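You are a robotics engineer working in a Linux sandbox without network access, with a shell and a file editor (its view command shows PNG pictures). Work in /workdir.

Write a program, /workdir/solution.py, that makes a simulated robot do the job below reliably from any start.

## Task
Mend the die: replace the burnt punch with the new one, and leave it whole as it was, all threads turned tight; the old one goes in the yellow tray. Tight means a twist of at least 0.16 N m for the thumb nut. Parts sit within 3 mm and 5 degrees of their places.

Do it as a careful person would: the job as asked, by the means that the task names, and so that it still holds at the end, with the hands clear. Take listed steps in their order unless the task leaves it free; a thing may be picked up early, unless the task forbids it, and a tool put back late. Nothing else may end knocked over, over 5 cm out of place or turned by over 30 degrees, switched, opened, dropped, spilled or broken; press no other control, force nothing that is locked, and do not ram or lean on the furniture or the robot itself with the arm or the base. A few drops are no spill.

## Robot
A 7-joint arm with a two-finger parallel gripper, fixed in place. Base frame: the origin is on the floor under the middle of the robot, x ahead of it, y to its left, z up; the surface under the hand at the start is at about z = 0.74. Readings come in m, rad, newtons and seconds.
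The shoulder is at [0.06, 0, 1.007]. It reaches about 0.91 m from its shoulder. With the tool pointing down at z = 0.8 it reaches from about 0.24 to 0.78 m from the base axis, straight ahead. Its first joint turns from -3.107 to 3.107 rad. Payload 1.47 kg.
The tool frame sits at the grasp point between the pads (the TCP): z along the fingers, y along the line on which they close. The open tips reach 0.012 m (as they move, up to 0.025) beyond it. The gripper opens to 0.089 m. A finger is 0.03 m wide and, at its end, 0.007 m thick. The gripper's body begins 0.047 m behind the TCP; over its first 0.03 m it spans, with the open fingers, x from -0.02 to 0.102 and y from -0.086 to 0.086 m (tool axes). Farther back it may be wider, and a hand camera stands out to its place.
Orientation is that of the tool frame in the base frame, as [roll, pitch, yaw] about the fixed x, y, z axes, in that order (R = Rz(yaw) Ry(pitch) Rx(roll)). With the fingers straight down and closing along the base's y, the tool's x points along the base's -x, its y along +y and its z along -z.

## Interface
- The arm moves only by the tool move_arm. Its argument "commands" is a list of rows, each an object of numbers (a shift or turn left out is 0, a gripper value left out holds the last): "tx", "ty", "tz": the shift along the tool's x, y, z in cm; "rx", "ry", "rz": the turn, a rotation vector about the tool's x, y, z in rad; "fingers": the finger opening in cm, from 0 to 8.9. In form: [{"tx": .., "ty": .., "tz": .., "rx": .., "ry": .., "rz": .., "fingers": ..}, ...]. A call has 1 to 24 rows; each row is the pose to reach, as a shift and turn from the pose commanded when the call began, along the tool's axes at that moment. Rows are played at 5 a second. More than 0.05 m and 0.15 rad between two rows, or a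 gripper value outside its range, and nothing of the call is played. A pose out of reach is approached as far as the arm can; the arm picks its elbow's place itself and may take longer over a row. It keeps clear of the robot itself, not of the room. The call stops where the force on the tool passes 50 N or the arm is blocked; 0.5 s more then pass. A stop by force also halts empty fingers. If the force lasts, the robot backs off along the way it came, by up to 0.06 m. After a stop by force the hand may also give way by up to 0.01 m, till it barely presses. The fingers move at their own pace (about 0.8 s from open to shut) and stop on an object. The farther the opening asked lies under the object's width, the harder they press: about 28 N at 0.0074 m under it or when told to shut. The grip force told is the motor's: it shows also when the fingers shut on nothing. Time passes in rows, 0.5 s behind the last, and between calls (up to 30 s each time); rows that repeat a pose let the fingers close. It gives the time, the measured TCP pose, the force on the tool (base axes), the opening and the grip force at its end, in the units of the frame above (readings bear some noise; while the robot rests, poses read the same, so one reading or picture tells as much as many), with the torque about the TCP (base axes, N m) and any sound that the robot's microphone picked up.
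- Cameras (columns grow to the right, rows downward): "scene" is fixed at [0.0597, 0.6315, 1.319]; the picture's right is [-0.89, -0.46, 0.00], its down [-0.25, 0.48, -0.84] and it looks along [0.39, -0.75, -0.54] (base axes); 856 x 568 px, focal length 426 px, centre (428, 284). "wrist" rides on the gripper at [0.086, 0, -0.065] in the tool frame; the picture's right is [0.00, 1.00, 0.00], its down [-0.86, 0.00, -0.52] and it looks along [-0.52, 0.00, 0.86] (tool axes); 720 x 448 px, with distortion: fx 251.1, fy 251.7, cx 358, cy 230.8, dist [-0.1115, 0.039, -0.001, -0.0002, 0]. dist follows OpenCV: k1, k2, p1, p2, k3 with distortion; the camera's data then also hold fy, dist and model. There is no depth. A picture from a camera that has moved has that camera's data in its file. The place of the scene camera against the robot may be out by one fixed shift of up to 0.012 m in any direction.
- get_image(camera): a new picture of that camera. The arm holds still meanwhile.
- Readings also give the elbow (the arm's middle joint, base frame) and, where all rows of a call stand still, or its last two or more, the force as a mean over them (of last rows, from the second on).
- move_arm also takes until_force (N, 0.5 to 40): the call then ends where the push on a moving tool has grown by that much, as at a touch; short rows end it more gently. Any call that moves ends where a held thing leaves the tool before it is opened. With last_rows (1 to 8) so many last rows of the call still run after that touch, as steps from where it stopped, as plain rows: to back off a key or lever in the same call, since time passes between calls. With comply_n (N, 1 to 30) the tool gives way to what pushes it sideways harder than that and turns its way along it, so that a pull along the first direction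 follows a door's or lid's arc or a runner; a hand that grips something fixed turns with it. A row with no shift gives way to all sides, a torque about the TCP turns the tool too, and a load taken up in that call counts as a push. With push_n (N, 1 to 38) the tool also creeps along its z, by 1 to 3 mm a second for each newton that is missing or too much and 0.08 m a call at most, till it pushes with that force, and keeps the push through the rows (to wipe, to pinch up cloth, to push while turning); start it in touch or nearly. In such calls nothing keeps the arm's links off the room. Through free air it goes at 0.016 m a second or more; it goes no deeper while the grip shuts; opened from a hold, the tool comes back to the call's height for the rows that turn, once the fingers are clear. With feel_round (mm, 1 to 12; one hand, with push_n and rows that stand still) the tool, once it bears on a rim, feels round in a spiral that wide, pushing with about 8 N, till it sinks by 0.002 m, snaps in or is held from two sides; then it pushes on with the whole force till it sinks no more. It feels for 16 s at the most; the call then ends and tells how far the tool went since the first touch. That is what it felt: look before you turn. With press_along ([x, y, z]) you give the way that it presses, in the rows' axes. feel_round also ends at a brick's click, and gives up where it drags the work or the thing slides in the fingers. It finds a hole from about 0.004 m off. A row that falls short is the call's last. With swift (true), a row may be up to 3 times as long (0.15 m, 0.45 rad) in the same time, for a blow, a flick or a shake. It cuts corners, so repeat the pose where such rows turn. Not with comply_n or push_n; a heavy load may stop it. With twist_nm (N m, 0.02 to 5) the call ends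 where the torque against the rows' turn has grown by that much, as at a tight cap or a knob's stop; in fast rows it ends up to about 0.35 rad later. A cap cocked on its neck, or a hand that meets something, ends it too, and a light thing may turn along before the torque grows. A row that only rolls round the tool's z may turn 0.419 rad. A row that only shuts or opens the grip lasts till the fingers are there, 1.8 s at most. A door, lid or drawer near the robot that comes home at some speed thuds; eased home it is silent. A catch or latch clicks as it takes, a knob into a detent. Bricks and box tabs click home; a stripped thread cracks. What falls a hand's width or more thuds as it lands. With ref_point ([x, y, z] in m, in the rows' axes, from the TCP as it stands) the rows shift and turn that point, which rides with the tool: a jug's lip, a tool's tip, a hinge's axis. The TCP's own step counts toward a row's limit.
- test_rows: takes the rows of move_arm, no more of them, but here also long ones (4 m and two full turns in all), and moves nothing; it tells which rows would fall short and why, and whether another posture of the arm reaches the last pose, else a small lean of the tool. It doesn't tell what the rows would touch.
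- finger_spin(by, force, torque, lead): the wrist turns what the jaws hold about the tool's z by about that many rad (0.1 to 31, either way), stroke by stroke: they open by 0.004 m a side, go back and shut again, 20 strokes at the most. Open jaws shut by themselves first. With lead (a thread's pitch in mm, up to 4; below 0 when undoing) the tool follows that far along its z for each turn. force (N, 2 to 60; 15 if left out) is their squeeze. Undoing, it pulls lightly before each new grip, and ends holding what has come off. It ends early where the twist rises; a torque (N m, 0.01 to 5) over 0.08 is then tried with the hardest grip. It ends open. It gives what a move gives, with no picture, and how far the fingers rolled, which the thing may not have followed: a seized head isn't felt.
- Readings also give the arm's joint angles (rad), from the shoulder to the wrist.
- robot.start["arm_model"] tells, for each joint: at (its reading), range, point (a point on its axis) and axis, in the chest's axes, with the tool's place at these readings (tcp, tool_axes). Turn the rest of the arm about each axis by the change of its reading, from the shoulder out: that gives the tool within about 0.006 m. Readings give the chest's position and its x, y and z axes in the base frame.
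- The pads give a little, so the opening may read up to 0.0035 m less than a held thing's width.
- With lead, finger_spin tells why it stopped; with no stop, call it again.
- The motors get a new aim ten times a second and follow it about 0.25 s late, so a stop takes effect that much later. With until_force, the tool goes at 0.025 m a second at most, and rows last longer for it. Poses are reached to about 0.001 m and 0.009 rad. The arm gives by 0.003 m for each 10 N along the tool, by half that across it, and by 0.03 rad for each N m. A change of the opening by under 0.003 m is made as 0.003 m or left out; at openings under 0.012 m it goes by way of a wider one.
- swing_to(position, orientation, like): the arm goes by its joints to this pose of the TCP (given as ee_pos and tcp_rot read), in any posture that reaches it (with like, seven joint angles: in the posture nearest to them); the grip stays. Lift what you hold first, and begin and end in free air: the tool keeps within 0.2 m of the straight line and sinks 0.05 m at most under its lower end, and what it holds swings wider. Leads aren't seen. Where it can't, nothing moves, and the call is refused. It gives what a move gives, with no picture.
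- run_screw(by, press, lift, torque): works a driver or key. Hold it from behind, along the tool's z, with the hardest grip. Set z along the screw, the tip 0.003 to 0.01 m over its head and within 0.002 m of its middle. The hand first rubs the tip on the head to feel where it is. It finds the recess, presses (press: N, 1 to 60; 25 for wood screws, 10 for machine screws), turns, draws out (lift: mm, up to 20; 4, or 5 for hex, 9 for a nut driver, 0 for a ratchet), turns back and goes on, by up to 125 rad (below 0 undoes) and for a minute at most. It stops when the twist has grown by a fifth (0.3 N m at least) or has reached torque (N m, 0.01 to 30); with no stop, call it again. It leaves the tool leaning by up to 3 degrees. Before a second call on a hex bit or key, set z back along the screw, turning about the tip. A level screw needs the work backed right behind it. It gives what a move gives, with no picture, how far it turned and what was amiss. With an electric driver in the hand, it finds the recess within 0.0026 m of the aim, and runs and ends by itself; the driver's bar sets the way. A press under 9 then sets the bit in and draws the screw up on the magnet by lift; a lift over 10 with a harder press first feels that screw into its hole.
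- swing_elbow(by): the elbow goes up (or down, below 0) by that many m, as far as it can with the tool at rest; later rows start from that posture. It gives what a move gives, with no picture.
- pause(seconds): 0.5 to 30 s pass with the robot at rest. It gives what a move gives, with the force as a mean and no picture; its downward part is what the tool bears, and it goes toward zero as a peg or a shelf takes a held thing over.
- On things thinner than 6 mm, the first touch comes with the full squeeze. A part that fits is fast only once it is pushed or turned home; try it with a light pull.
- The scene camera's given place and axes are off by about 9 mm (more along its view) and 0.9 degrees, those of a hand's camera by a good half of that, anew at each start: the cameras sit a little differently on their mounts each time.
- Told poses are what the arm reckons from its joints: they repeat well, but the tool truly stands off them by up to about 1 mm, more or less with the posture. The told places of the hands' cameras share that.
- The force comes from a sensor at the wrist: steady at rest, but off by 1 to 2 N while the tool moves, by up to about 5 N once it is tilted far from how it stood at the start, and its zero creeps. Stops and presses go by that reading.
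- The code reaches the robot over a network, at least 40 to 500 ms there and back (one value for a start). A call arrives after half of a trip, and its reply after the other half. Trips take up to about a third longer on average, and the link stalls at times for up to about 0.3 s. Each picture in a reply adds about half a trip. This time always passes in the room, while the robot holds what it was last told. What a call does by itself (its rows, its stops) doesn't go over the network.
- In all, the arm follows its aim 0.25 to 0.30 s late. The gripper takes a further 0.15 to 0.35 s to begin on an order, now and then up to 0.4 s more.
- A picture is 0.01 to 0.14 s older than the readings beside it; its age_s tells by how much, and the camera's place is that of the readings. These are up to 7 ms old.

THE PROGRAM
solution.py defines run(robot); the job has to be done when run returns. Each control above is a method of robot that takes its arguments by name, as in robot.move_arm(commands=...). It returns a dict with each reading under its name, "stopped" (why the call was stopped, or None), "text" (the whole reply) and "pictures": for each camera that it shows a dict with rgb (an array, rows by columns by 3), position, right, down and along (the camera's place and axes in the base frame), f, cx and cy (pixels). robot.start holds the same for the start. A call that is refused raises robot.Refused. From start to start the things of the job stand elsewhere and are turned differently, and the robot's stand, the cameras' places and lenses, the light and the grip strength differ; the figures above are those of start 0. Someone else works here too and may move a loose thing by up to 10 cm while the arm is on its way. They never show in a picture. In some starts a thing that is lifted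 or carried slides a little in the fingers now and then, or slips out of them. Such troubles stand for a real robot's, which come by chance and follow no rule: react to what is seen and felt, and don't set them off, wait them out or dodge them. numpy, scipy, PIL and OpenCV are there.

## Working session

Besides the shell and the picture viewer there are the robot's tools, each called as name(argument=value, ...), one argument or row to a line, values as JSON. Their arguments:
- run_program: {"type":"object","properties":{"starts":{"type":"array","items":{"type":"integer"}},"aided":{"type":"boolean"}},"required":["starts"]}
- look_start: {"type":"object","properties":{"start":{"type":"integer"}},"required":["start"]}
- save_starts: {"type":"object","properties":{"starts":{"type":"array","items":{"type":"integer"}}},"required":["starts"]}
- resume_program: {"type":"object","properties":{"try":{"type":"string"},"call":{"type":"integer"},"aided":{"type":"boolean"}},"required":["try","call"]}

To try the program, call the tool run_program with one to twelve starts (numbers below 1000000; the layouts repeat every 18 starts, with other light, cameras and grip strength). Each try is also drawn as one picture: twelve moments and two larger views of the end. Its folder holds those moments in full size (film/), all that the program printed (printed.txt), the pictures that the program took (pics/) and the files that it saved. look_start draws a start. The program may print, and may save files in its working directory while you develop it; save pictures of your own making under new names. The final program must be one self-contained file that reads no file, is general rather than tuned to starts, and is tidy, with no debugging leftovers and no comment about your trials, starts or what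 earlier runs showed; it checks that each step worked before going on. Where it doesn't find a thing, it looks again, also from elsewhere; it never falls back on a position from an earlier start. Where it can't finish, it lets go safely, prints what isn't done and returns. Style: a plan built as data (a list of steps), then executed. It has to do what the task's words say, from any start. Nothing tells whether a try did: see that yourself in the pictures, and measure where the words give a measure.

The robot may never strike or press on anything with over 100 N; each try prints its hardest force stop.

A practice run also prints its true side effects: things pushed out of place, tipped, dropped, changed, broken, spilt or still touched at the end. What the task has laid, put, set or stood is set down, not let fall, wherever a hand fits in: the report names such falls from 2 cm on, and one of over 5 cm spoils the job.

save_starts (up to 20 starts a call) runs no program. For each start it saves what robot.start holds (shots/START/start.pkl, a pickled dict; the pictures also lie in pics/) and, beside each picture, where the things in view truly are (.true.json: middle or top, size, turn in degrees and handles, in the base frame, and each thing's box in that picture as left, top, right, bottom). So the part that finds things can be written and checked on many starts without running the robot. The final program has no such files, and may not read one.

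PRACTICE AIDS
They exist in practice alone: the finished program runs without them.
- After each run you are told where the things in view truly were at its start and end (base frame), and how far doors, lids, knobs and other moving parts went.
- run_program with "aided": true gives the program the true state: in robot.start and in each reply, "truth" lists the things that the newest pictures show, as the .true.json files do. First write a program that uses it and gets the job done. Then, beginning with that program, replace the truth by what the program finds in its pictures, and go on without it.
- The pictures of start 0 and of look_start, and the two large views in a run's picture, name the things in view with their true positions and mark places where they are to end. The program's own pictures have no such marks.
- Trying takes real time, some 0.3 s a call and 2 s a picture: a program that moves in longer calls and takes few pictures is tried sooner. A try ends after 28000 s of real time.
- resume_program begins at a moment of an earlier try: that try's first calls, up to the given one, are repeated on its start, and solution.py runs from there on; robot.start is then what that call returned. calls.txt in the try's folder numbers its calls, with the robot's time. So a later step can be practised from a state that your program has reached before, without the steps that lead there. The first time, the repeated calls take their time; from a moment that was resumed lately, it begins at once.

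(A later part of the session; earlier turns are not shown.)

View /workdir/v/scene0.png

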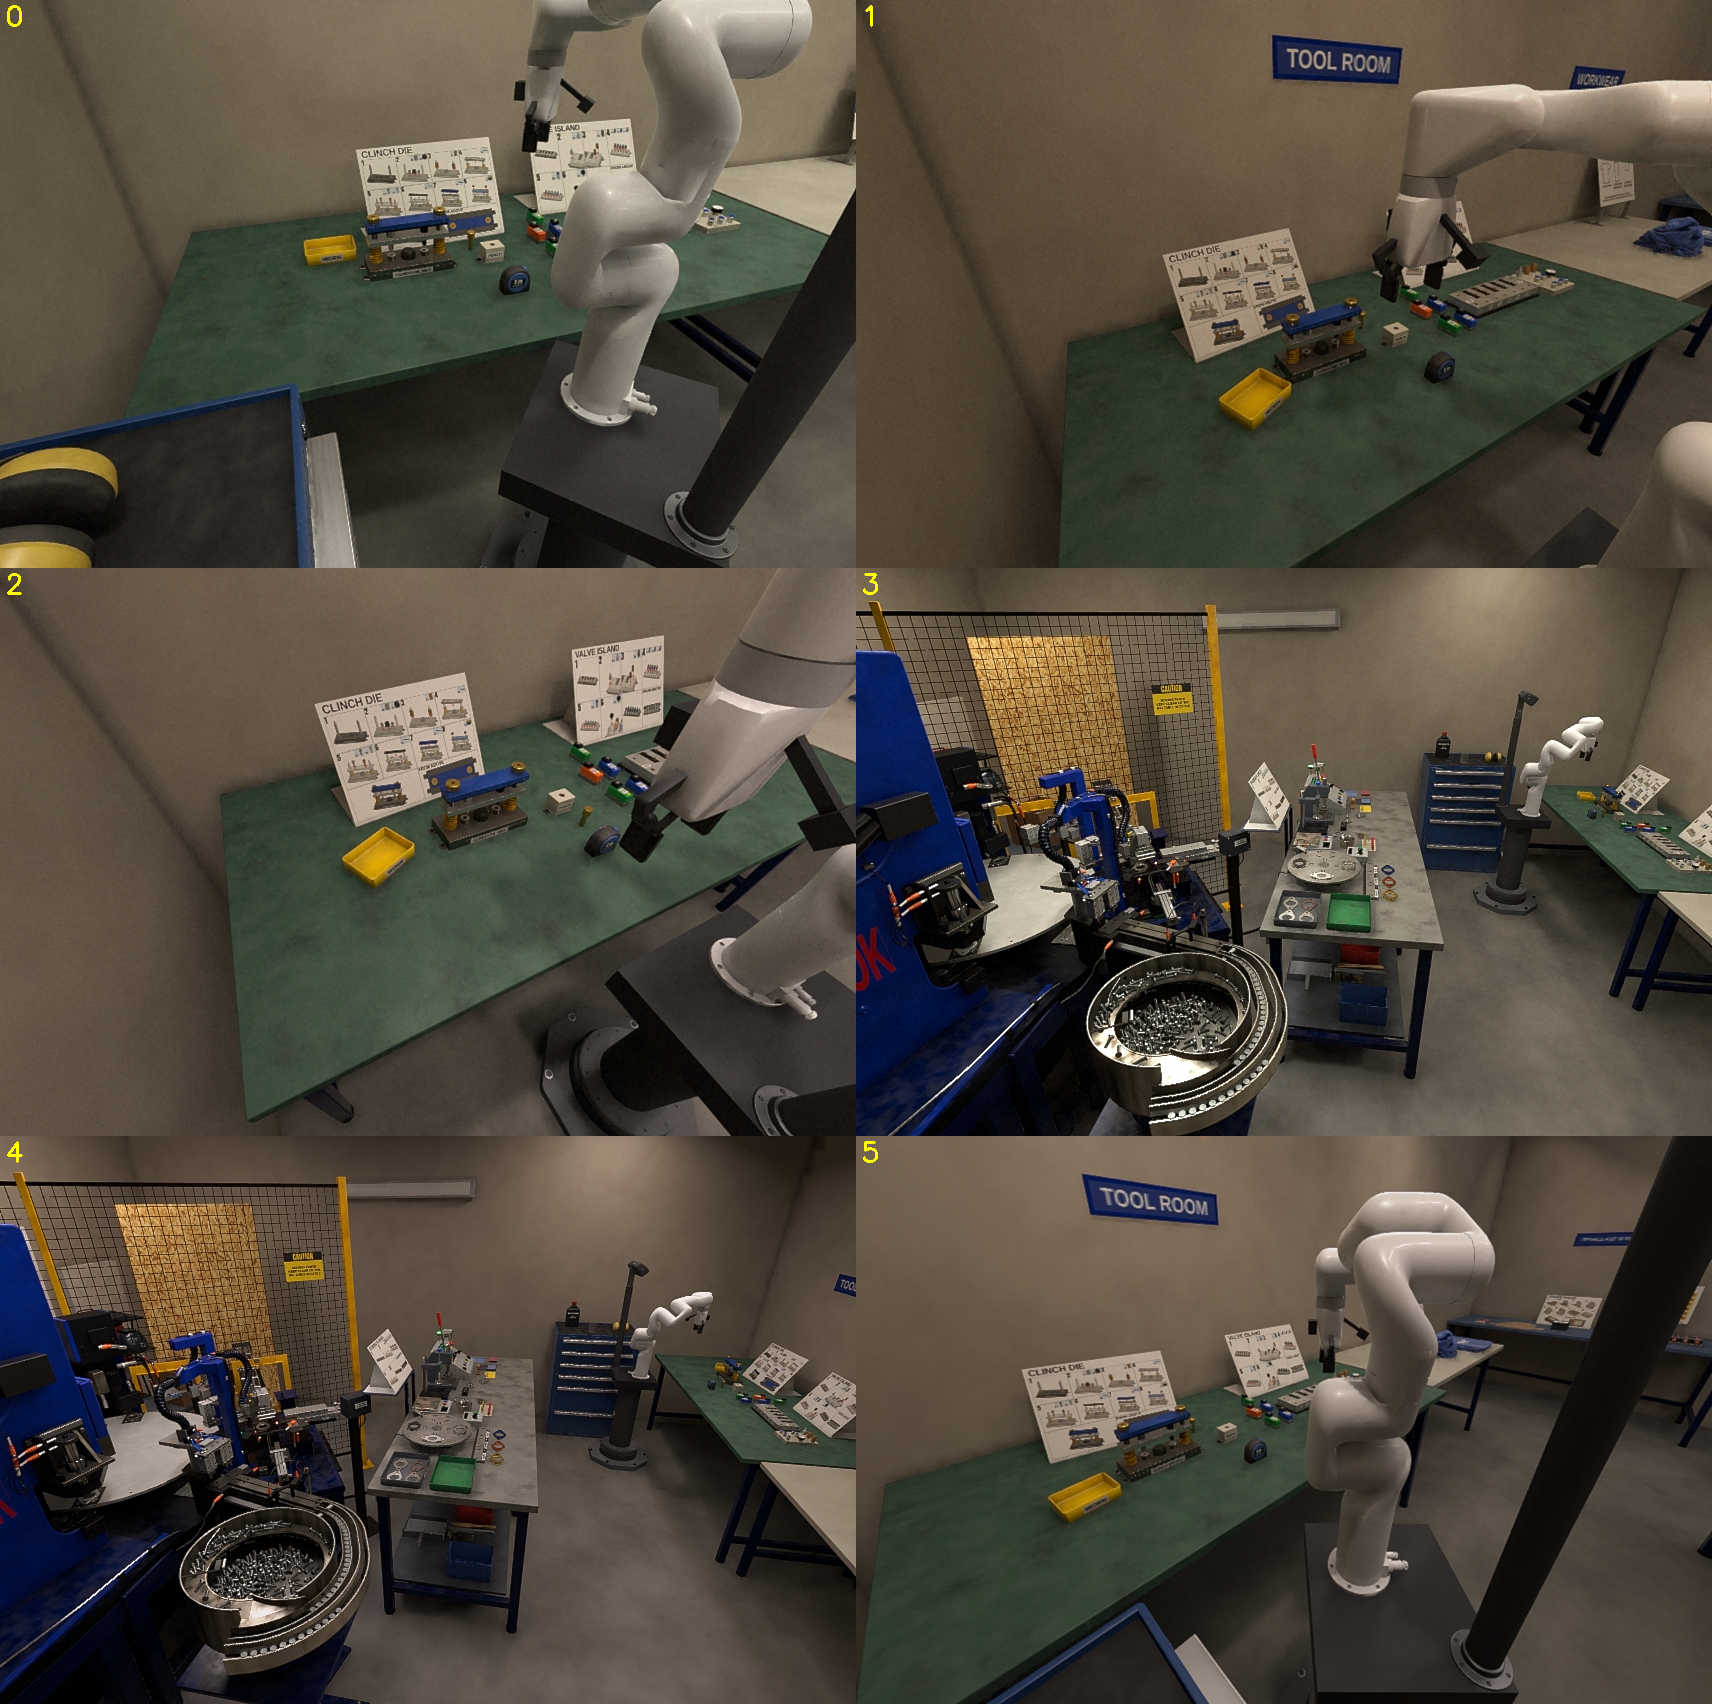

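View /workdir/v/wrist0.png

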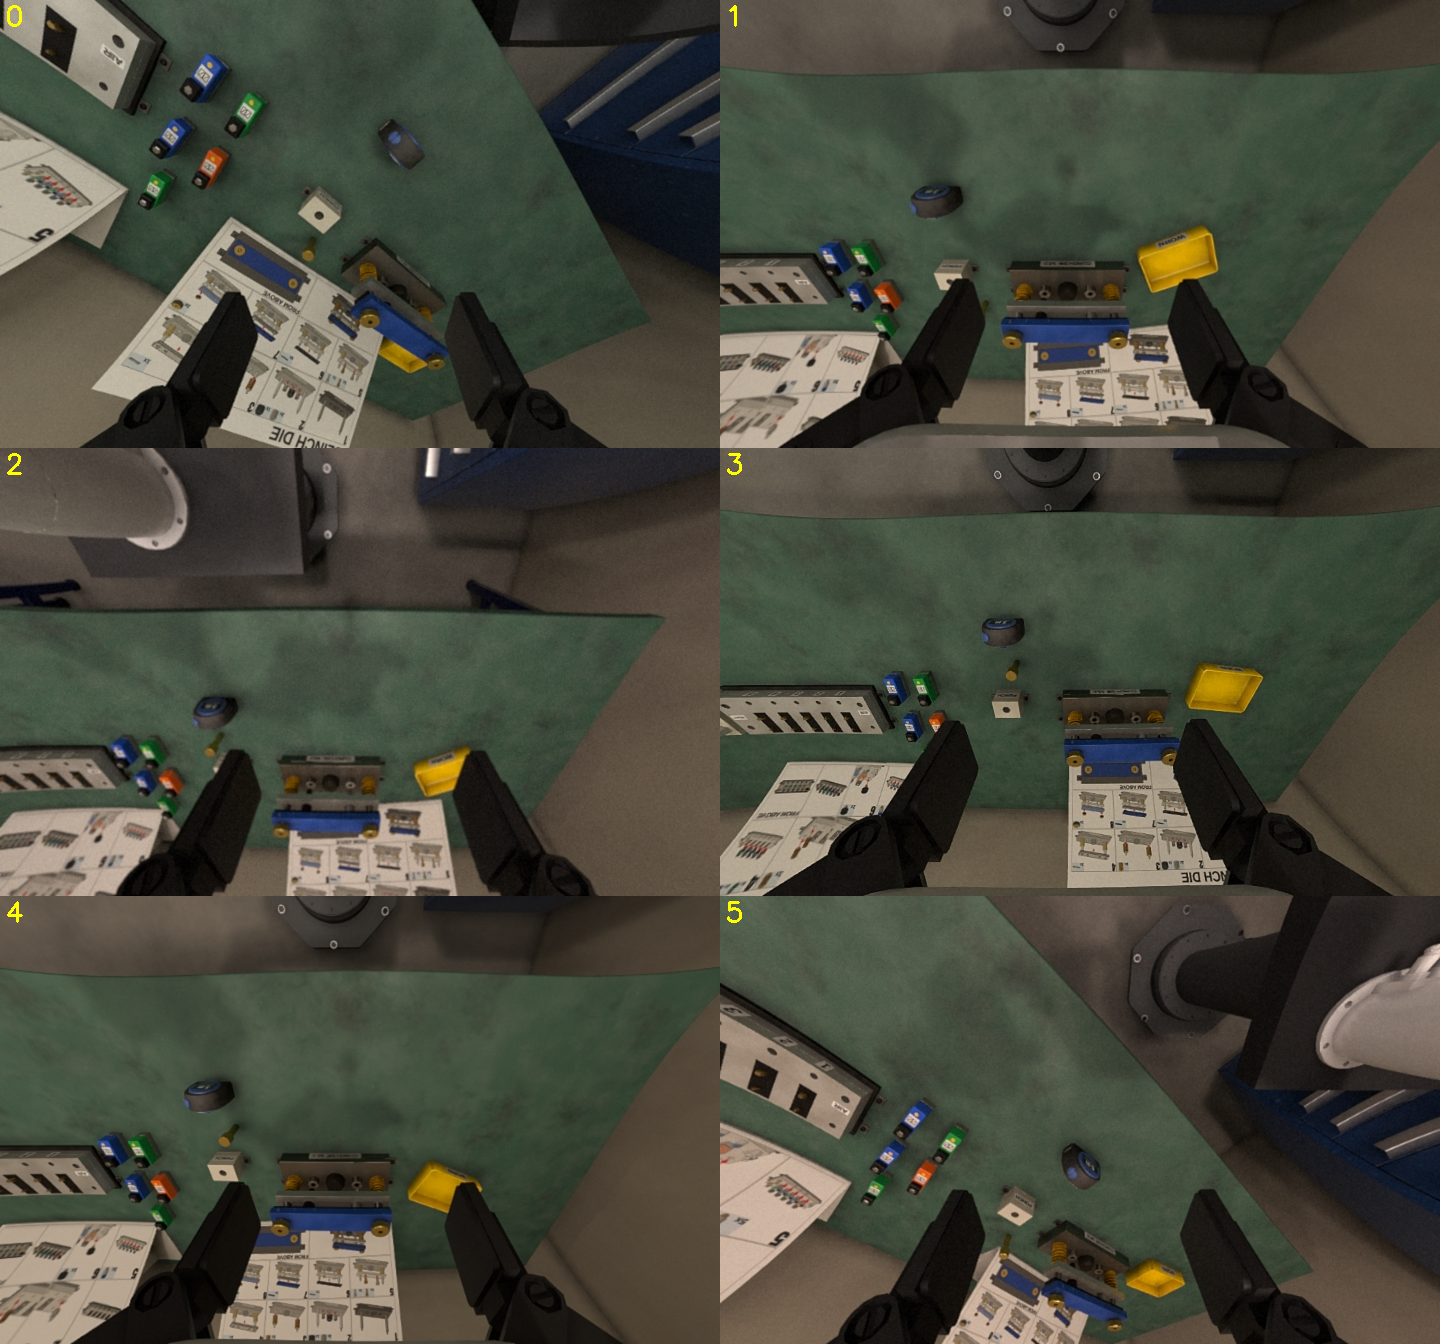

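View /workdir/v/wrist1.png

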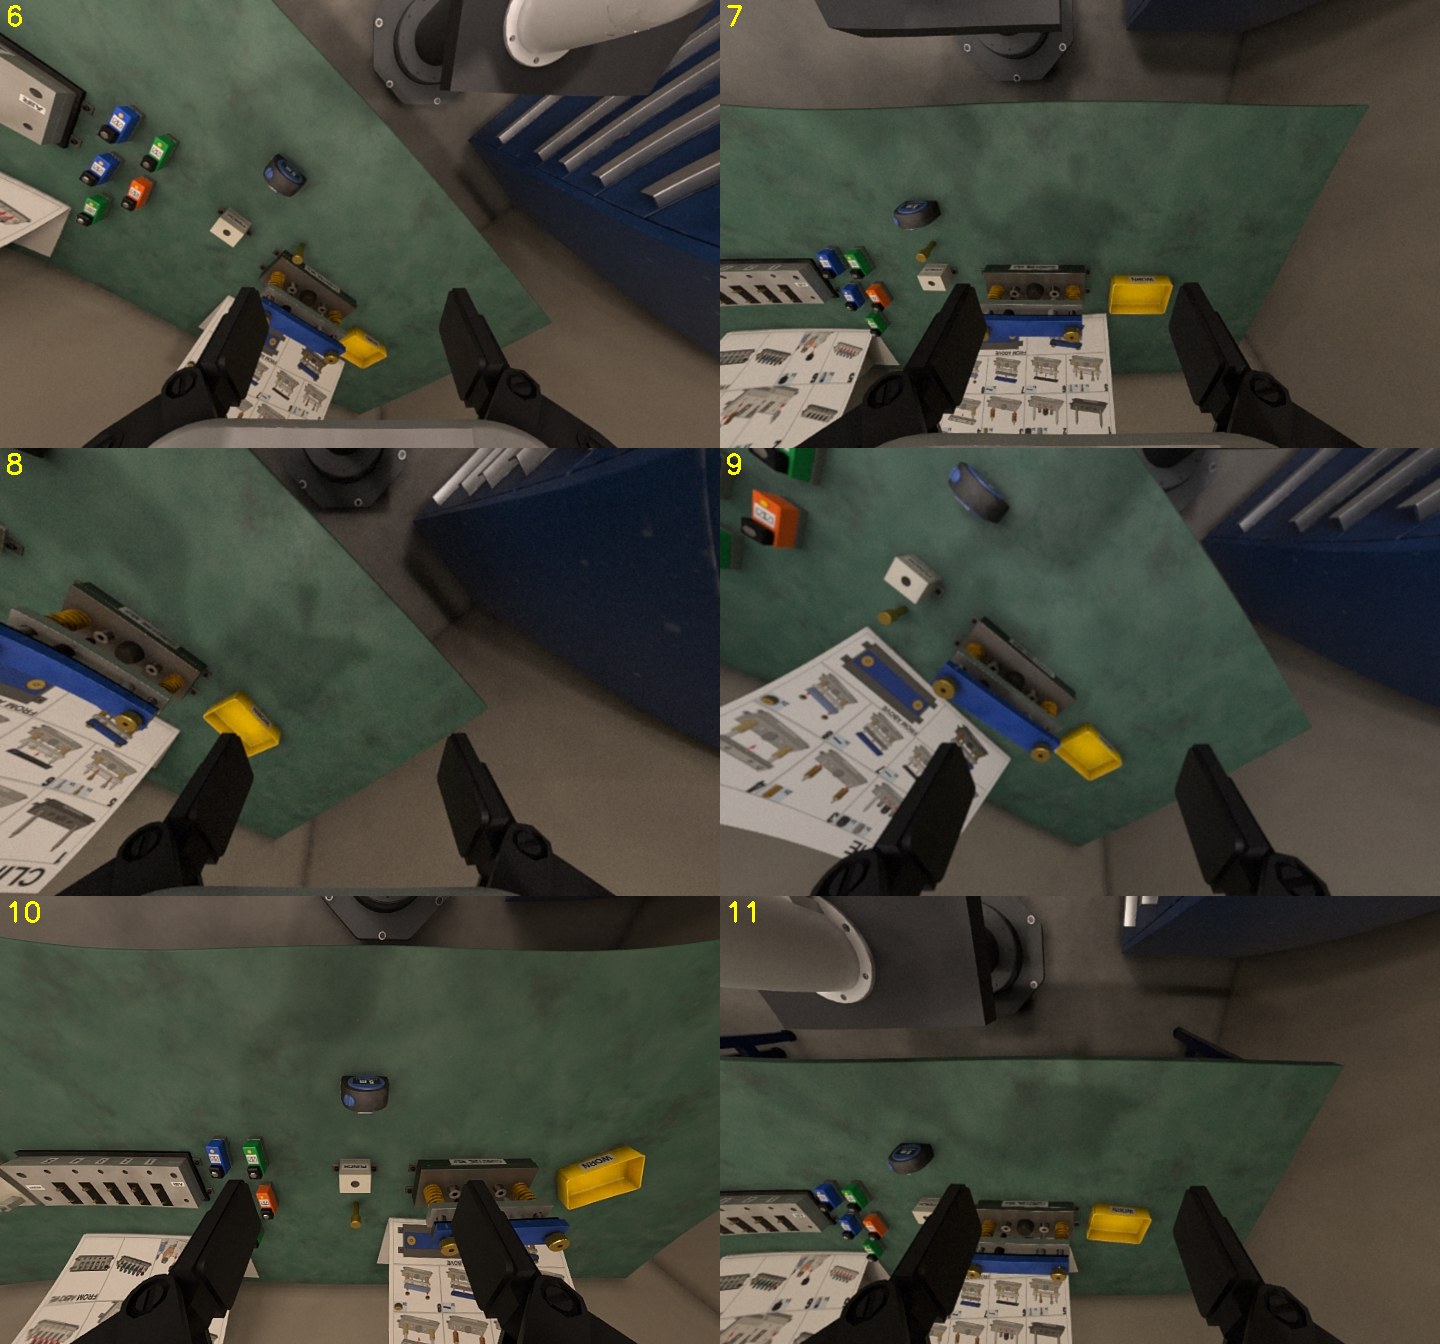

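View /workdir/v/wrist2.png

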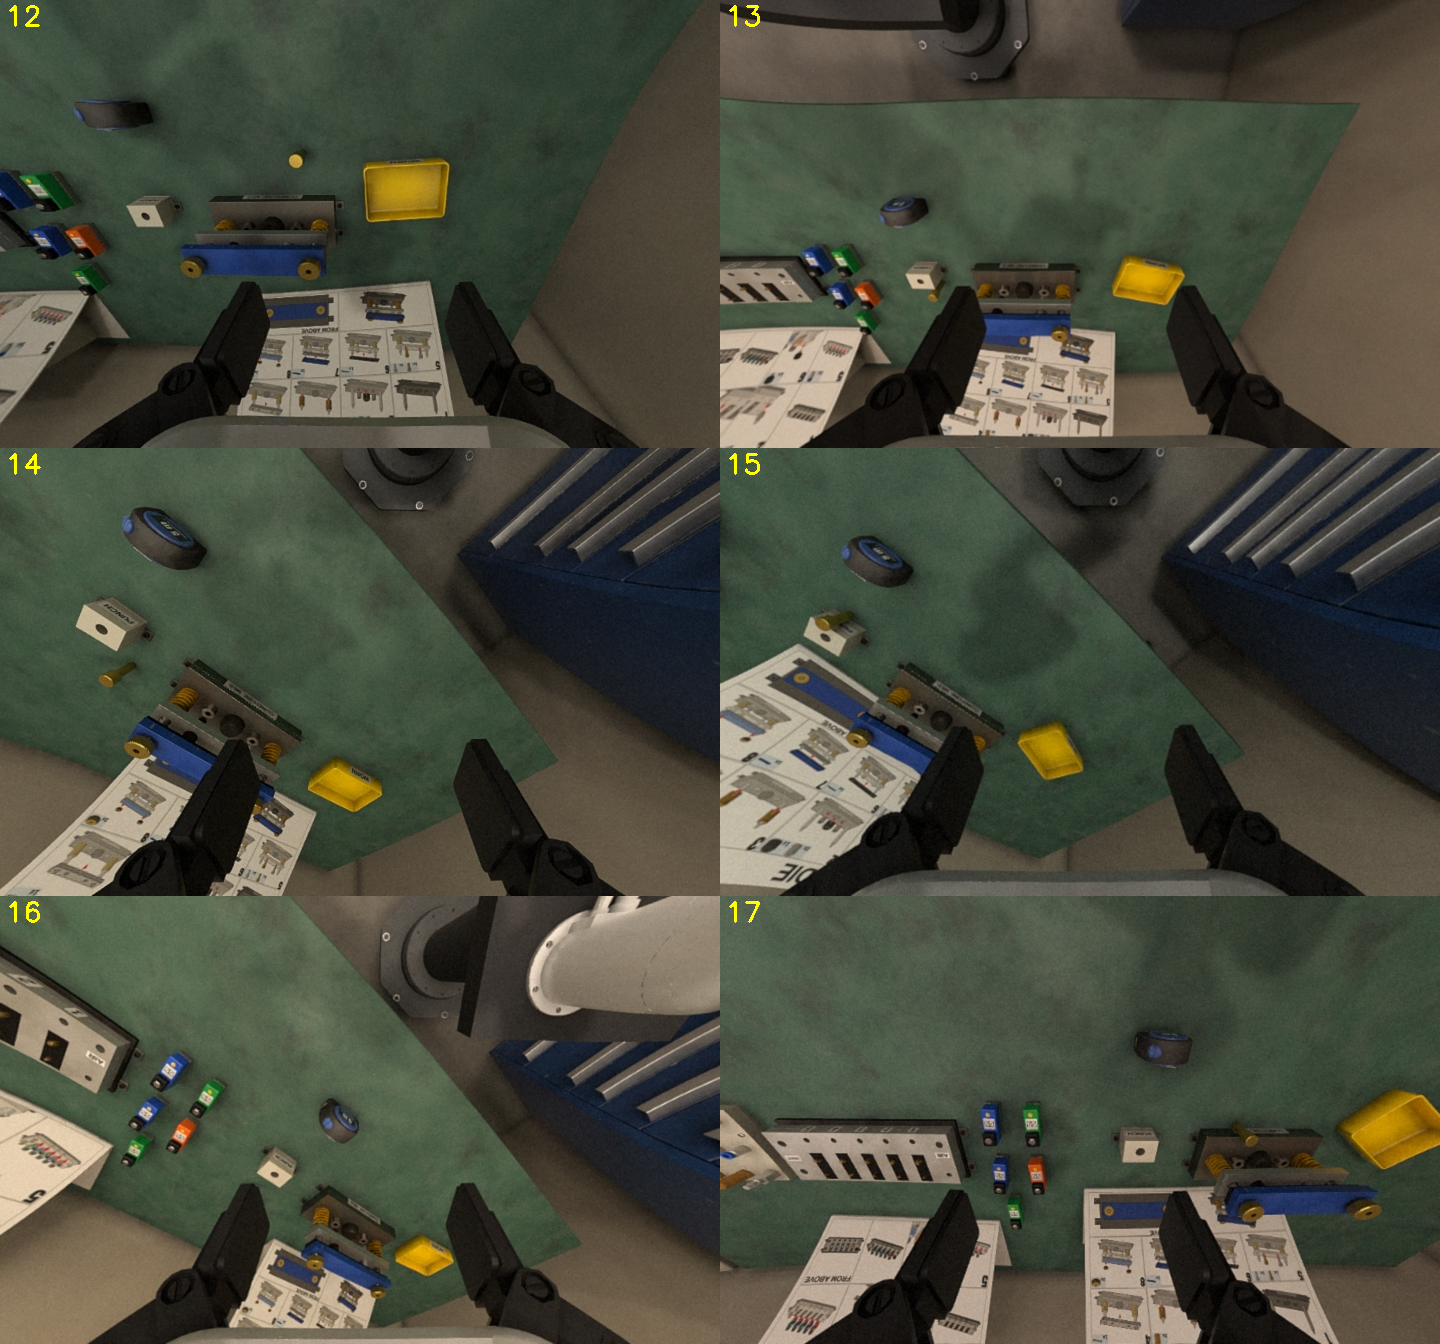

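```bash
cd /workdir; mkdir -p dev; cat > dev/base.py <<'EOF'
import numpy as np, cv2, pickle, time
from scipy.spatial.transform import Rotation as Rot

def down(yaw):
    c, s = np.cos(yaw), np.sin(yaw)
    return np.array([[c, s, 0], [s, -c, 0], [0, 0, -1.0]])

class Arm:
    def __init__(self, robot):
        self.robot = robot; self.take(robot.start); self.n = 0; self.log=[]
    def take(self, r):
        self.r = r
        self.p = np.array(r['ee_pos']); self.R = Rot.from_euler('xyz', r['tcp_rot']).as_matrix()
        return r
    def say(self, tag=''):
        r=self.r
        print(tag, 't', r['time'], 'p', r['ee_pos'], 'rot', r['tcp_rot'], 'F', r['ft_force'], 'T', r['wrist_torque'], 'op', r['opening'], r['finger_force'], 'q', r['joint angles'], 'stop', r['stopped'])
    def move(self, p=None, R=None, fingers=None, step=0.04, turn=0.14, hold=1, **kw):
        p = self.p if p is None else np.array(p, float); R = self.R if R is None else R
        while True:
            d = self.R.T @ (p - self.p); w = Rot.from_matrix(self.R.T @ R).as_rotvec()
            n = max(1, int(np.ceil(max(np.linalg.norm(d) / step, np.linalg.norm(w) / turn))))
            m = min(n, 24 - hold)
            rows = []
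            for i in list(range(1, m + 1)) + [m] * hold:
                a, b = d * i / n * 100, w * i / n
                row = dict(tx=a[0], ty=a[1], tz=a[2], rx=b[0], ry=b[1], rz=b[2])
                if fingers is not None: row['fingers'] = fingers * 100
                rows.append({k: float(v) for k, v in row.items()})
            r = self.take(self.robot.move_arm(commands=rows, **kw))
            if m == n or r['stopped']: return r
    def pic(self, name=None):
        r = self.robot.get_image(camera='wrist')
        self.log.append((name, r))
        pickle.dump(self.log, open('log.pkl','wb'))
        return r
def truth(r, name):
    return [t for t in r['truth'] if t['name']==name] if isinstance(r['truth'], list) else r['truth']
EOF
cat dev/base.py > solution.py; cat >> solution.py <<'EOF'
def run(robot):
    a = Arm(robot)
    print(robot.start['truth'])
    c = np.array([0.61,0.09,0.874])
    a.move([0.50,0.15,0.98], down(np.pi)); a.say(); print(a.r['text'], a.r.keys(), a.r.get('pictures',{}).keys())
    r=a.pic(); print(r['text'], r.keys())
    Rt = down(np.pi) @ Rot.from_euler('y', -0.7).as_matrix()
    a.move([0.52,0.09,0.89], Rt); a.say(); a.pic()
    a.move([0.68,0.09,1.0], Rt); a.say(); a.pic()
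    a.move([0.61,0.09,1.0], down(np.pi/2)); a.say(); a.pic()
    a.move([0.61,0.09,0.93], down(np.pi/2)); a.say(); a.pic()
    a.move([0.61,0.0,0.93], down(np.pi/2)); a.say(); a.pic()
EOF
```

```text
(no output)
```

run_program(
  starts=[12],
  aided=true,
)

```text
start 12: the program ran to its end; ended at 18 s after 12 calls; force stops 0; side effects: none; picture: runs/002_start12/film.png
truly, at the start (base frame, m): flange pilot middle [0.61, 0.09, 0.775], turned -90.0 degrees; punch plate middle [0.61, 0.09, 0.832], turned -90.0 degrees; black backing bar middle [0.61, 0.09, 0.862], turned -90.0 degrees; blue top plate middle [0.61, 0.09, 0.874], turned -90.0 degrees; silver punch middle [0.61, 0.136, 0.828], turned -90.0 degrees; new punch middle [0.482, 0.154, 0.769], turned 135.0 degrees; die anvil middle [0.61, 0.136, 0.771], turned -90.0 degrees; die spring middle [0.61, 0.178, 0.797], turned -90.0 degrees; die anvil middle [0.61, 0.044, 0.771], turned -90.0 degrees; die spring middle [0.61, 0.002, 0.797], turned -90.0 degrees; thumb nut middle [0.61, 0.178, 0.891], turned -90.0 degrees; thumb nut middle [0.61, 0.002, 0.891], turned -90.0 degrees; burnt punch middle [0.61, 0.044, 0.828], turned -90.0 degrees; yellow tray top [0.543, 0.329, 0.744], turned -86.0 degrees; yellow tray middle [0.543, 0.329, 0.757], turned -86.0 degrees
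truly, at the end (base frame, m): flange pilot middle [0.61, 0.09, 0.775], turned -90.0 degrees; punch plate middle [0.61, 0.09, 0.832], turned -90.0 degrees; black backing bar middle [0.61, 0.09, 0.862], turned -90.0 degrees; blue top plate middle [0.61, 0.09, 0.874], turned -90.0 degrees; silver punch middle [0.61, 0.136, 0.828], turned -90.0 degrees; new punch middle [0.482, 0.154, 0.769], turned 135.0 degrees; die anvil middle [0.61, 0.136, 0.771], turned -90.0 degrees; die spring middle [0.61, 0.178, 0.797], turned -90.0 degrees; die anvil middle [0.61, 0.044, 0.771], turned -90.0 degrees; die spring middle [0.61, 0.002, 0.797], turned -90.0 degrees; thumb nut middle [0.61, 0.178, 0.891], turned -90.0 degrees; thumb nut middle [0.61, 0.002, 0.891], turned -90.0 degrees; burnt punch middle [0.61, 0.044, 0.828], turned -90.0 degrees; yellow tray top [0.543, 0.329, 0.744], turned -86.0 degrees; tape measure middle [0.41, -0.13, 0.773], turned -91.0 degrees; leaflet middle [0.885, 0.212, 0.873], turned -84.0 degrees
: 0, 'foot_top_z': [0.77, 0.825]}, {'name': 'thumb nut', 'centre': [0.61, 0.178, 0.891], 'size': [0.032, 0.032, 0.018], 'yaw': -90.0, 'tilt': 0, 'foot_top_z': [0.882, 0.9]}, {'name': 'thumb nut', 'centre': [0.61, 0.002, 0.891], 'size': [0.032, 0.032, 0.018], 'yaw': -90.0, 'tilt': 0, 'foot_top_z': [0.882, 0.9]}, {'name': 'burnt punch', 'centre': [0.61, 0.044, 0.828], 'size': [0.022, 0.022, 0.058], 'yaw': -90.0, 'tilt': 0, 'foot_top_z': [0.799, 0.857]}, {'name': 'yellow tray', 'top': [0.543, 0.329, 0.744], 'size': [0.124, 0.084], 'yaw': -86.0}, {'name': 'yellow tray', 'centre': [0.543, 0.329, 0.757], 'size': [0.14, 0.1, 0.035], 'yaw': -86.0, 'tilt': 0, 'foot_top_z': [0.74, 0.775]}]
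 t 1.9 p [0.5, 0.1499, 0.9796] rot [-3.141, -0.002, 3.141] F [-0.3, -0.1, 0.3] T [0.03, -0.03, -0.01] op 0.0888 0.1 q [0.347, -0.023, -0.019, 2.03, 0.0, 1.134, -2.813] stop None
time: 1.9
ee_pos: [0.5, 0.1499, 0.9796]
tcp_rot: [-3.141, -0.002, 3.141]
ft_force: [-0.3, -0.1, 0.3]
wrist_torque: [0.03, -0.03, -0.01]
opening: 0.0888
finger_force: 0.1
joint angles: [0.347, -0.023, -0.019, 2.03, 0.0, 1.134, -2.813]
elbow: [0.1028, 0.0151, 1.301]
joints allow a turn about the tool's z of: [5.76, -0.175]
chest position: [0.0, -0.0001, 1.0071]
chest axes: [[1.0, 0.0, 0.0], [0.0, 1.0, 0.0], [0.0, 0.0, 1.0]] dict_keys(['stopped', 'text', 'time', 'ee_pos', 'tcp_rot', 'ft_force', 'wrist_torque', 'opening', 'finger_force', 'joint angles', 'elbow', "joints allow a turn about the tool's z of", 'chest position', 'chest axes', 'truth', 'pictures']) dict_keys([])
taken dict_keys(['stopped', 'text', 'taken', 'truth', 'pictures'])
 t 5.5 p [0.5205, 0.0901, 0.8908] rot [3.142, 0.7, -3.14] F [-0.8, 0.5, 0.8] T [-0.05, 0.03, -0.06] op 0.0888 0.0 q [0.272, -0.063, -0.22, 2.51, -1.728, 0.044, -1.384] stop None
 t 8.3 p [0.6797, 0.0904, 1.0003] rot [3.142, 0.7, -3.14] F [-0.9, 0.4, 0.9] T [-0.05, 0.03, -0.05] op 0.0888 0.0 q [0.265, 0.14, -0.129, 2.082, -0.316, 0.239, -2.717] stop None
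 t 12.6 p [0.6096, 0.09, 0.9992] rot [3.142, 0.0, 1.571] F [0.1, 0.0, 0.2] T [0.0, 0.03, -0.01] op 0.0888 0.1 q [0.33, 0.283, -0.195, 1.597, 0.056, 1.269, -1.447] stop None
 t 14.8 p [0.6108, 0.0898, 0.9303] rot [3.142, 0.0, 1.573] F [-0.2, 0.0, 0.3] T [-0.01, -0.04, 0.01] op 0.0888 0.0 q [0.321, 0.328, -0.183, 1.733, 0.066, 1.086, -1.456] stop None
 t 17.2 p [0.6097, -0.0003, 0.9299] rot [3.14, 0.0, 1.566] F [-0.1, -0.1, 0.0] T [0.03, -0.01, -0.01] op 0.0888 0.1 q [0.201, 0.302, -0.225, 1.775, 0.077, 1.073, -1.618] stop None
```

```bash
cd /workdir; ls -R runs/002_start12 | head -60; cat runs/002_start12/calls.txt
```

```text
runs/002_start12:
calls.txt
film
film.png
log.pkl
pics
printed.txt
solution.py

runs/002_start12/film:
00_0s.png
01_0s.png
02_6s.png
03_6s.png
04_6s.png
05_6s.png
06_13s.png
07_13s.png
08_13s.png
09_13s.png
10_18s.png
11_18s.png

runs/002_start12/pics:
000_scene.json
000_scene.png
000_wrist.json
000_wrist.png
002_wrist.json
002_wrist.png
005_wrist.json
005_wrist.png
007_wrist.json
007_wrist.png
010_wrist.json
010_wrist.png
012_wrist.json
012_wrist.png
014_wrist.json
014_wrist.png
1 1.9 s move_arm
2 2.2 s get_image
3 5.5 s move_arm
4 6.0 s get_image
5 8.3 s move_arm
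6 8.7 s get_image
7 12.6 s move_arm
8 13.0 s get_image
9 14.8 s move_arm
10 15.2 s get_image
11 17.2 s move_arm
12 17.6 s get_image
```

```bash
cd /workdir; cat > dev/mont.py <<'EOF'
import sys,cv2,numpy as np
out=sys.argv[1]; cols=int(sys.argv[2]); sc=float(sys.argv[3])
ims=[]
for f in sys.argv[4:]:
    im=cv2.imread(f); im=cv2.resize(im,None,fx=sc,fy=sc,interpolation=cv2.INTER_CUBIC if sc>1 else cv2.INTER_AREA)
    cv2.putText(im,'/'.join(f.split('/')[-3:]).replace('pics/',''),(4,16),0,0.5,(0,255,255),1); ims.append(im)
h=max(i.shape[0] for i in ims); w=max(i.shape[1] for i in ims)
ims=[cv2.copyMakeBorder(i,0,h-i.shape[0],0,w-i.shape[1],0) for i in ims]
while len(ims)%cols: ims.append(ims[0]*0)
cv2.imwrite(out,np.vstack([np.hstack(ims[i:i+cols]) for i in range(0,len(ims),cols)]))
EOF
python3 dev/mont.py v/a.png 2 1.35 runs/002_start12/pics/0{02,05,07,10,12,14}_wrist.png
```

```text
(no output)
```

View /workdir/v/a.png

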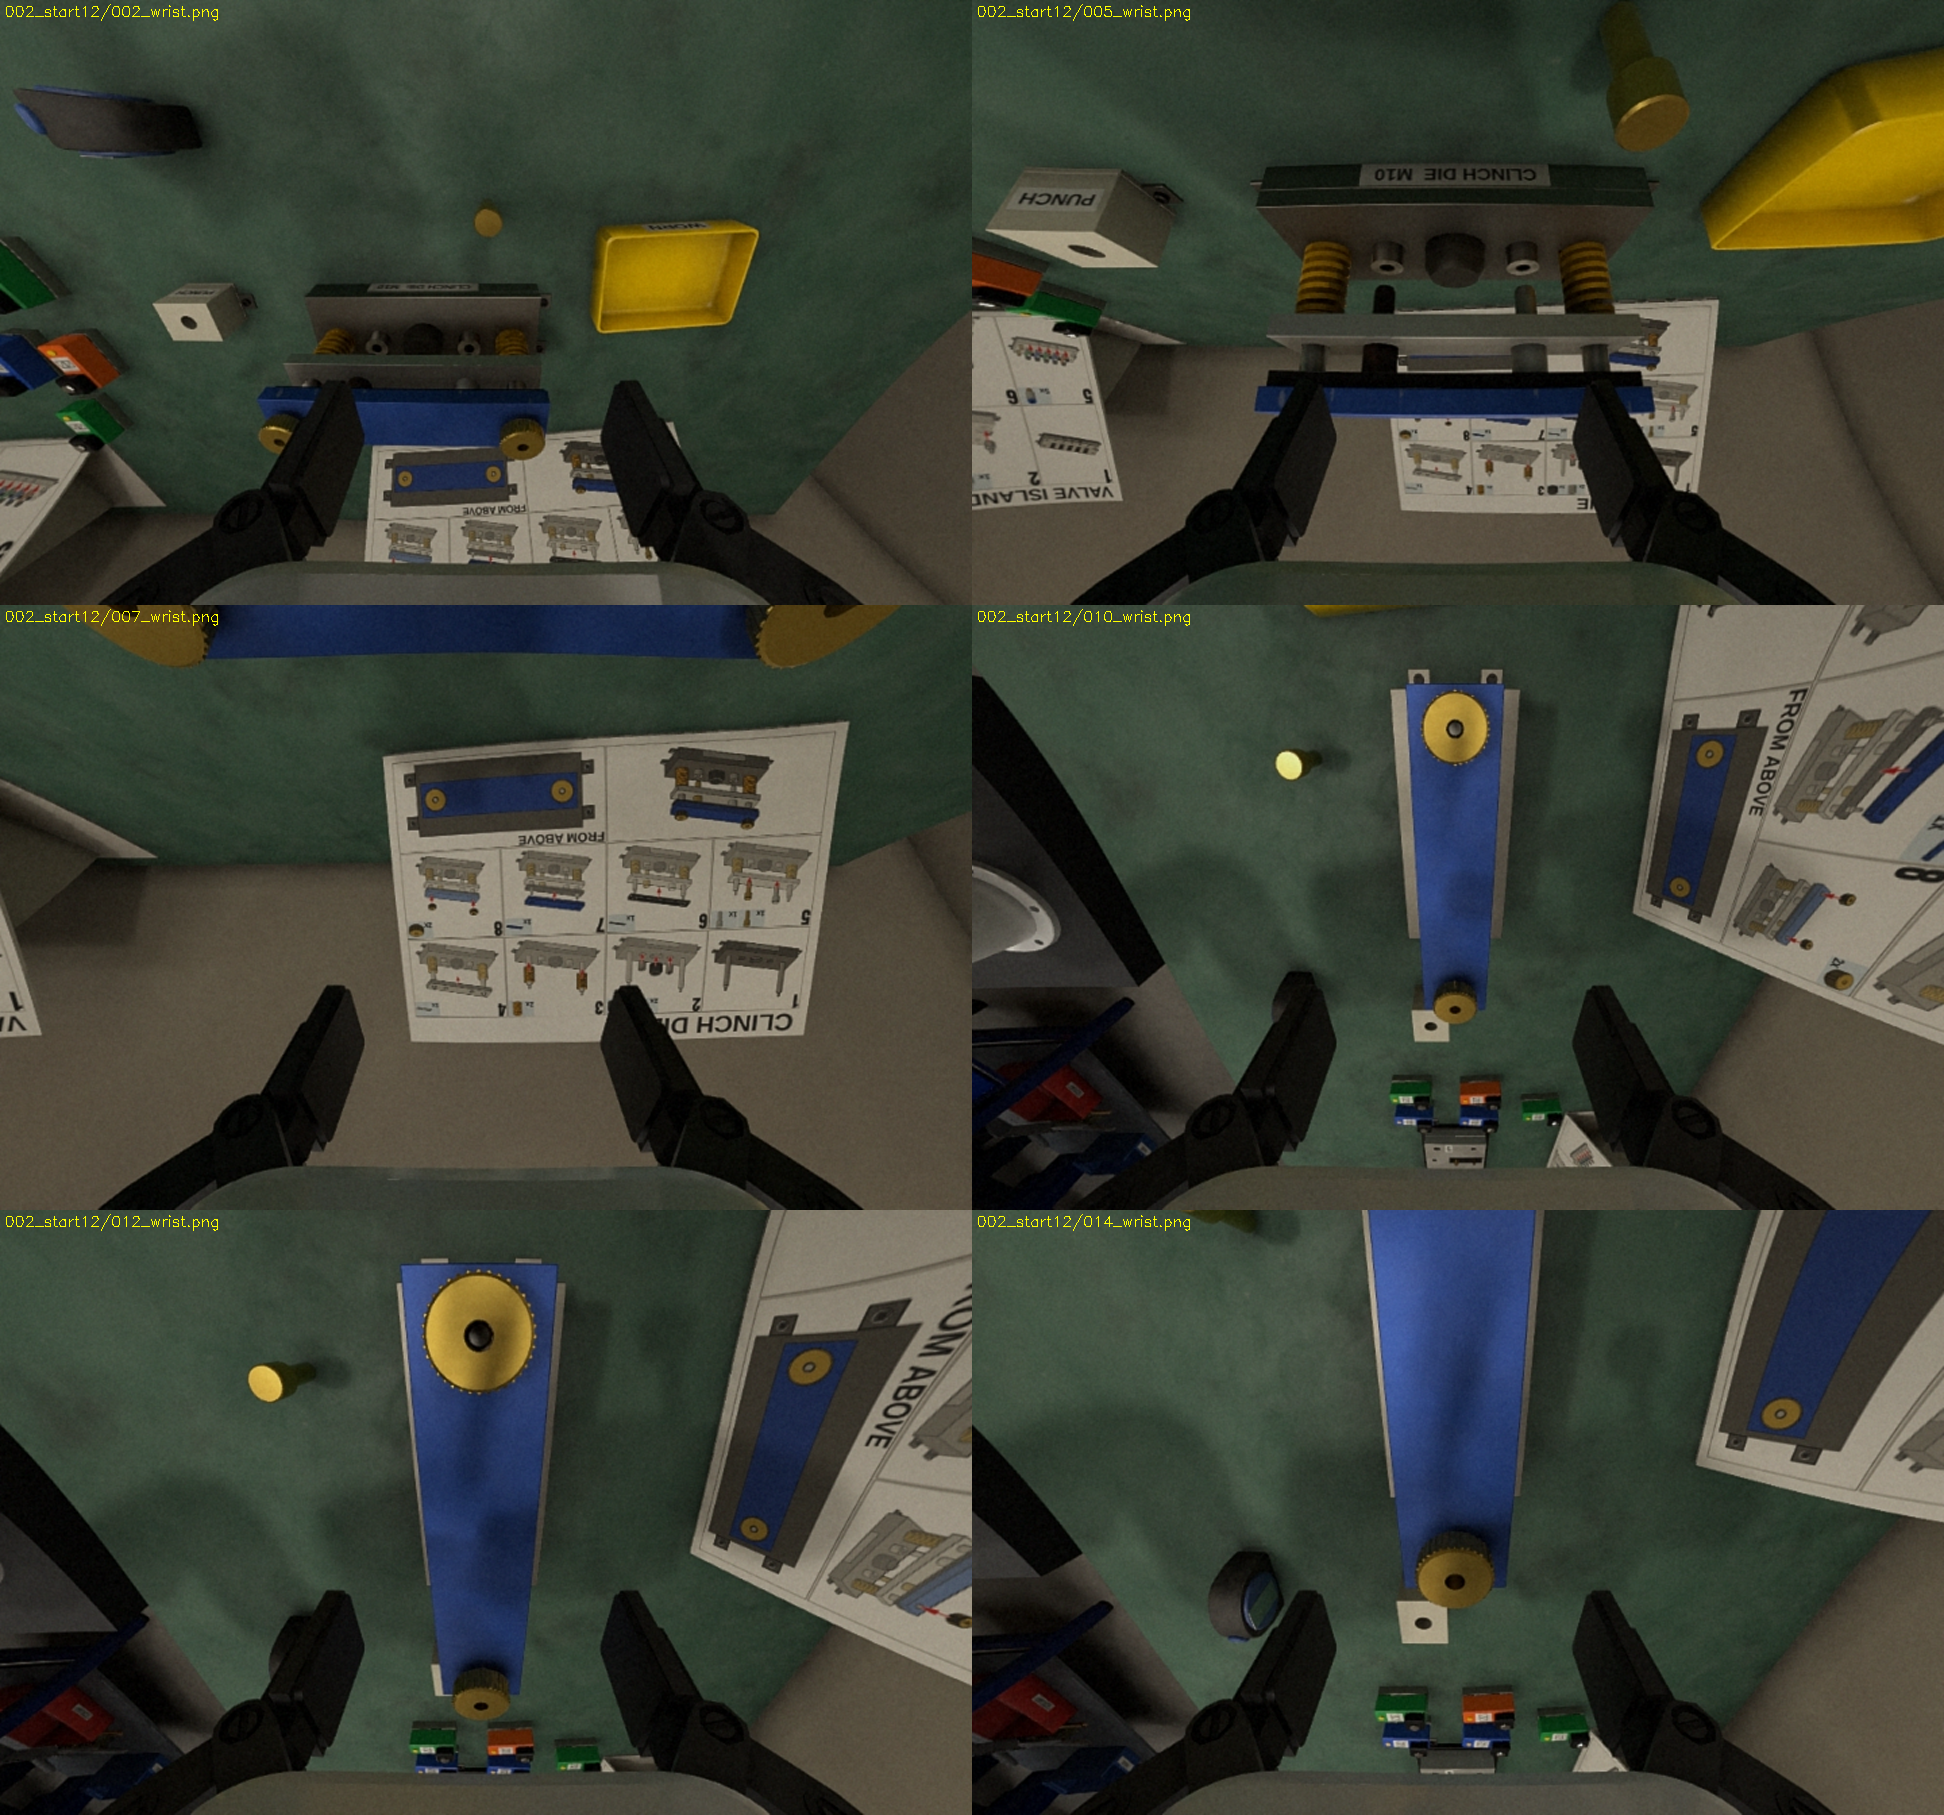

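View /workdir/runs/002_start12/film.png

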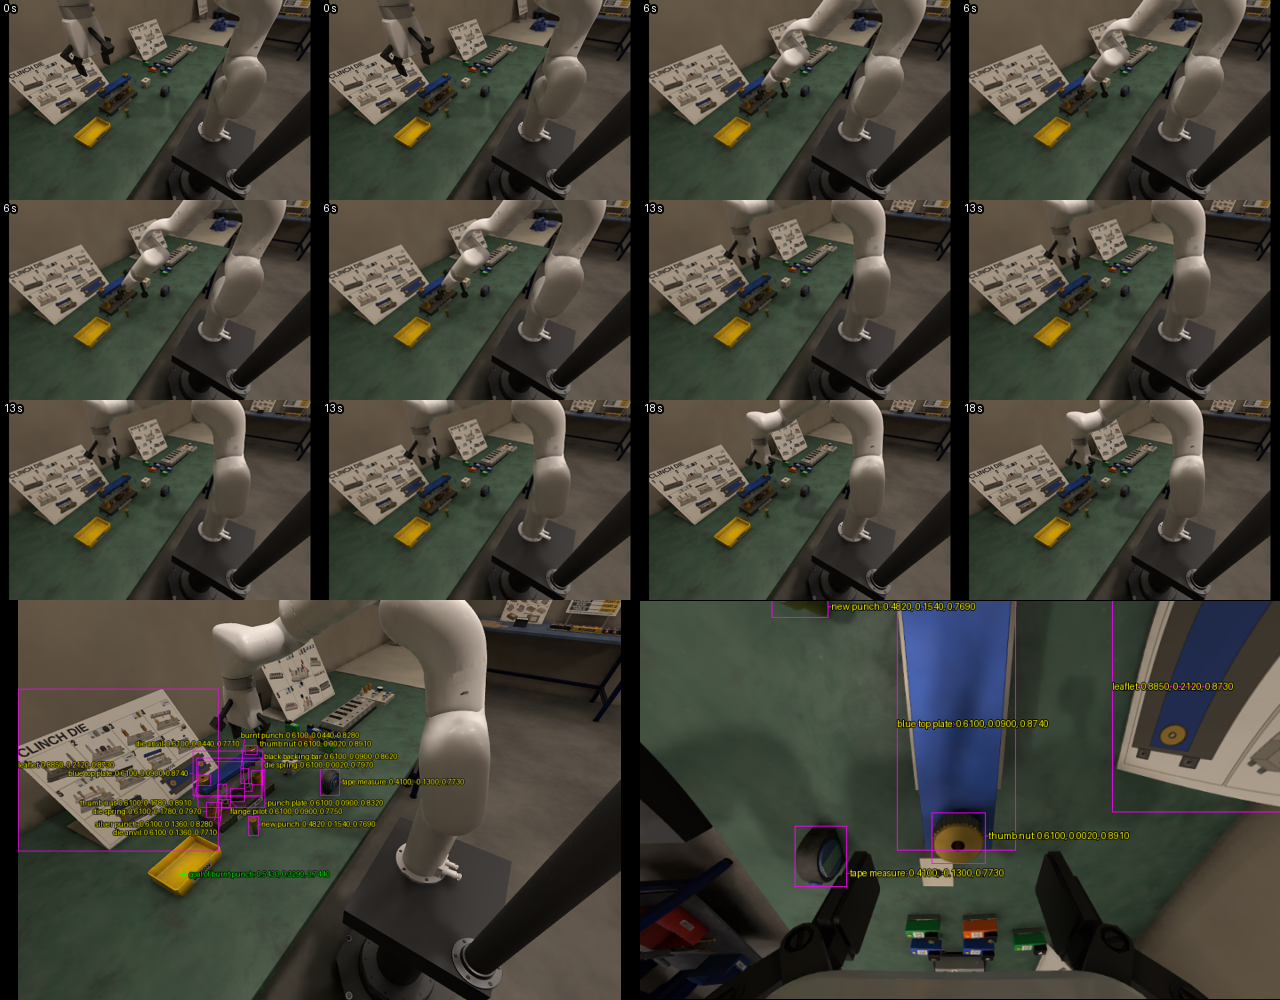

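```bash
cd /workdir; cat dev/base.py > solution.py; cat >> solution.py <<'EOF'
def show(a, names=('thumb nut',)):
    r=a.pic()
    for t in r['truth']:
        if t['name'] in names: print('   ', t)
def run(robot):
    a = Arm(robot)
    a.move([0.61,0.002,1.0], down(np.pi/2), fingers=0.05); a.say()
    a.move([0.61,0.002,0.93], down(np.pi/2), fingers=0.05); a.say()
    a.move([0.61,0.002,0.909], down(np.pi/2), step=0.01); a.say(); show(a)
    for i in range(6):
        r=a.take(robot.finger_spin(by=-6.28, force=15, lead=-1.25)); print(r['text']); show(a)
        if 'off' in r['text']: break
EOF
```

```text
(no output)
```

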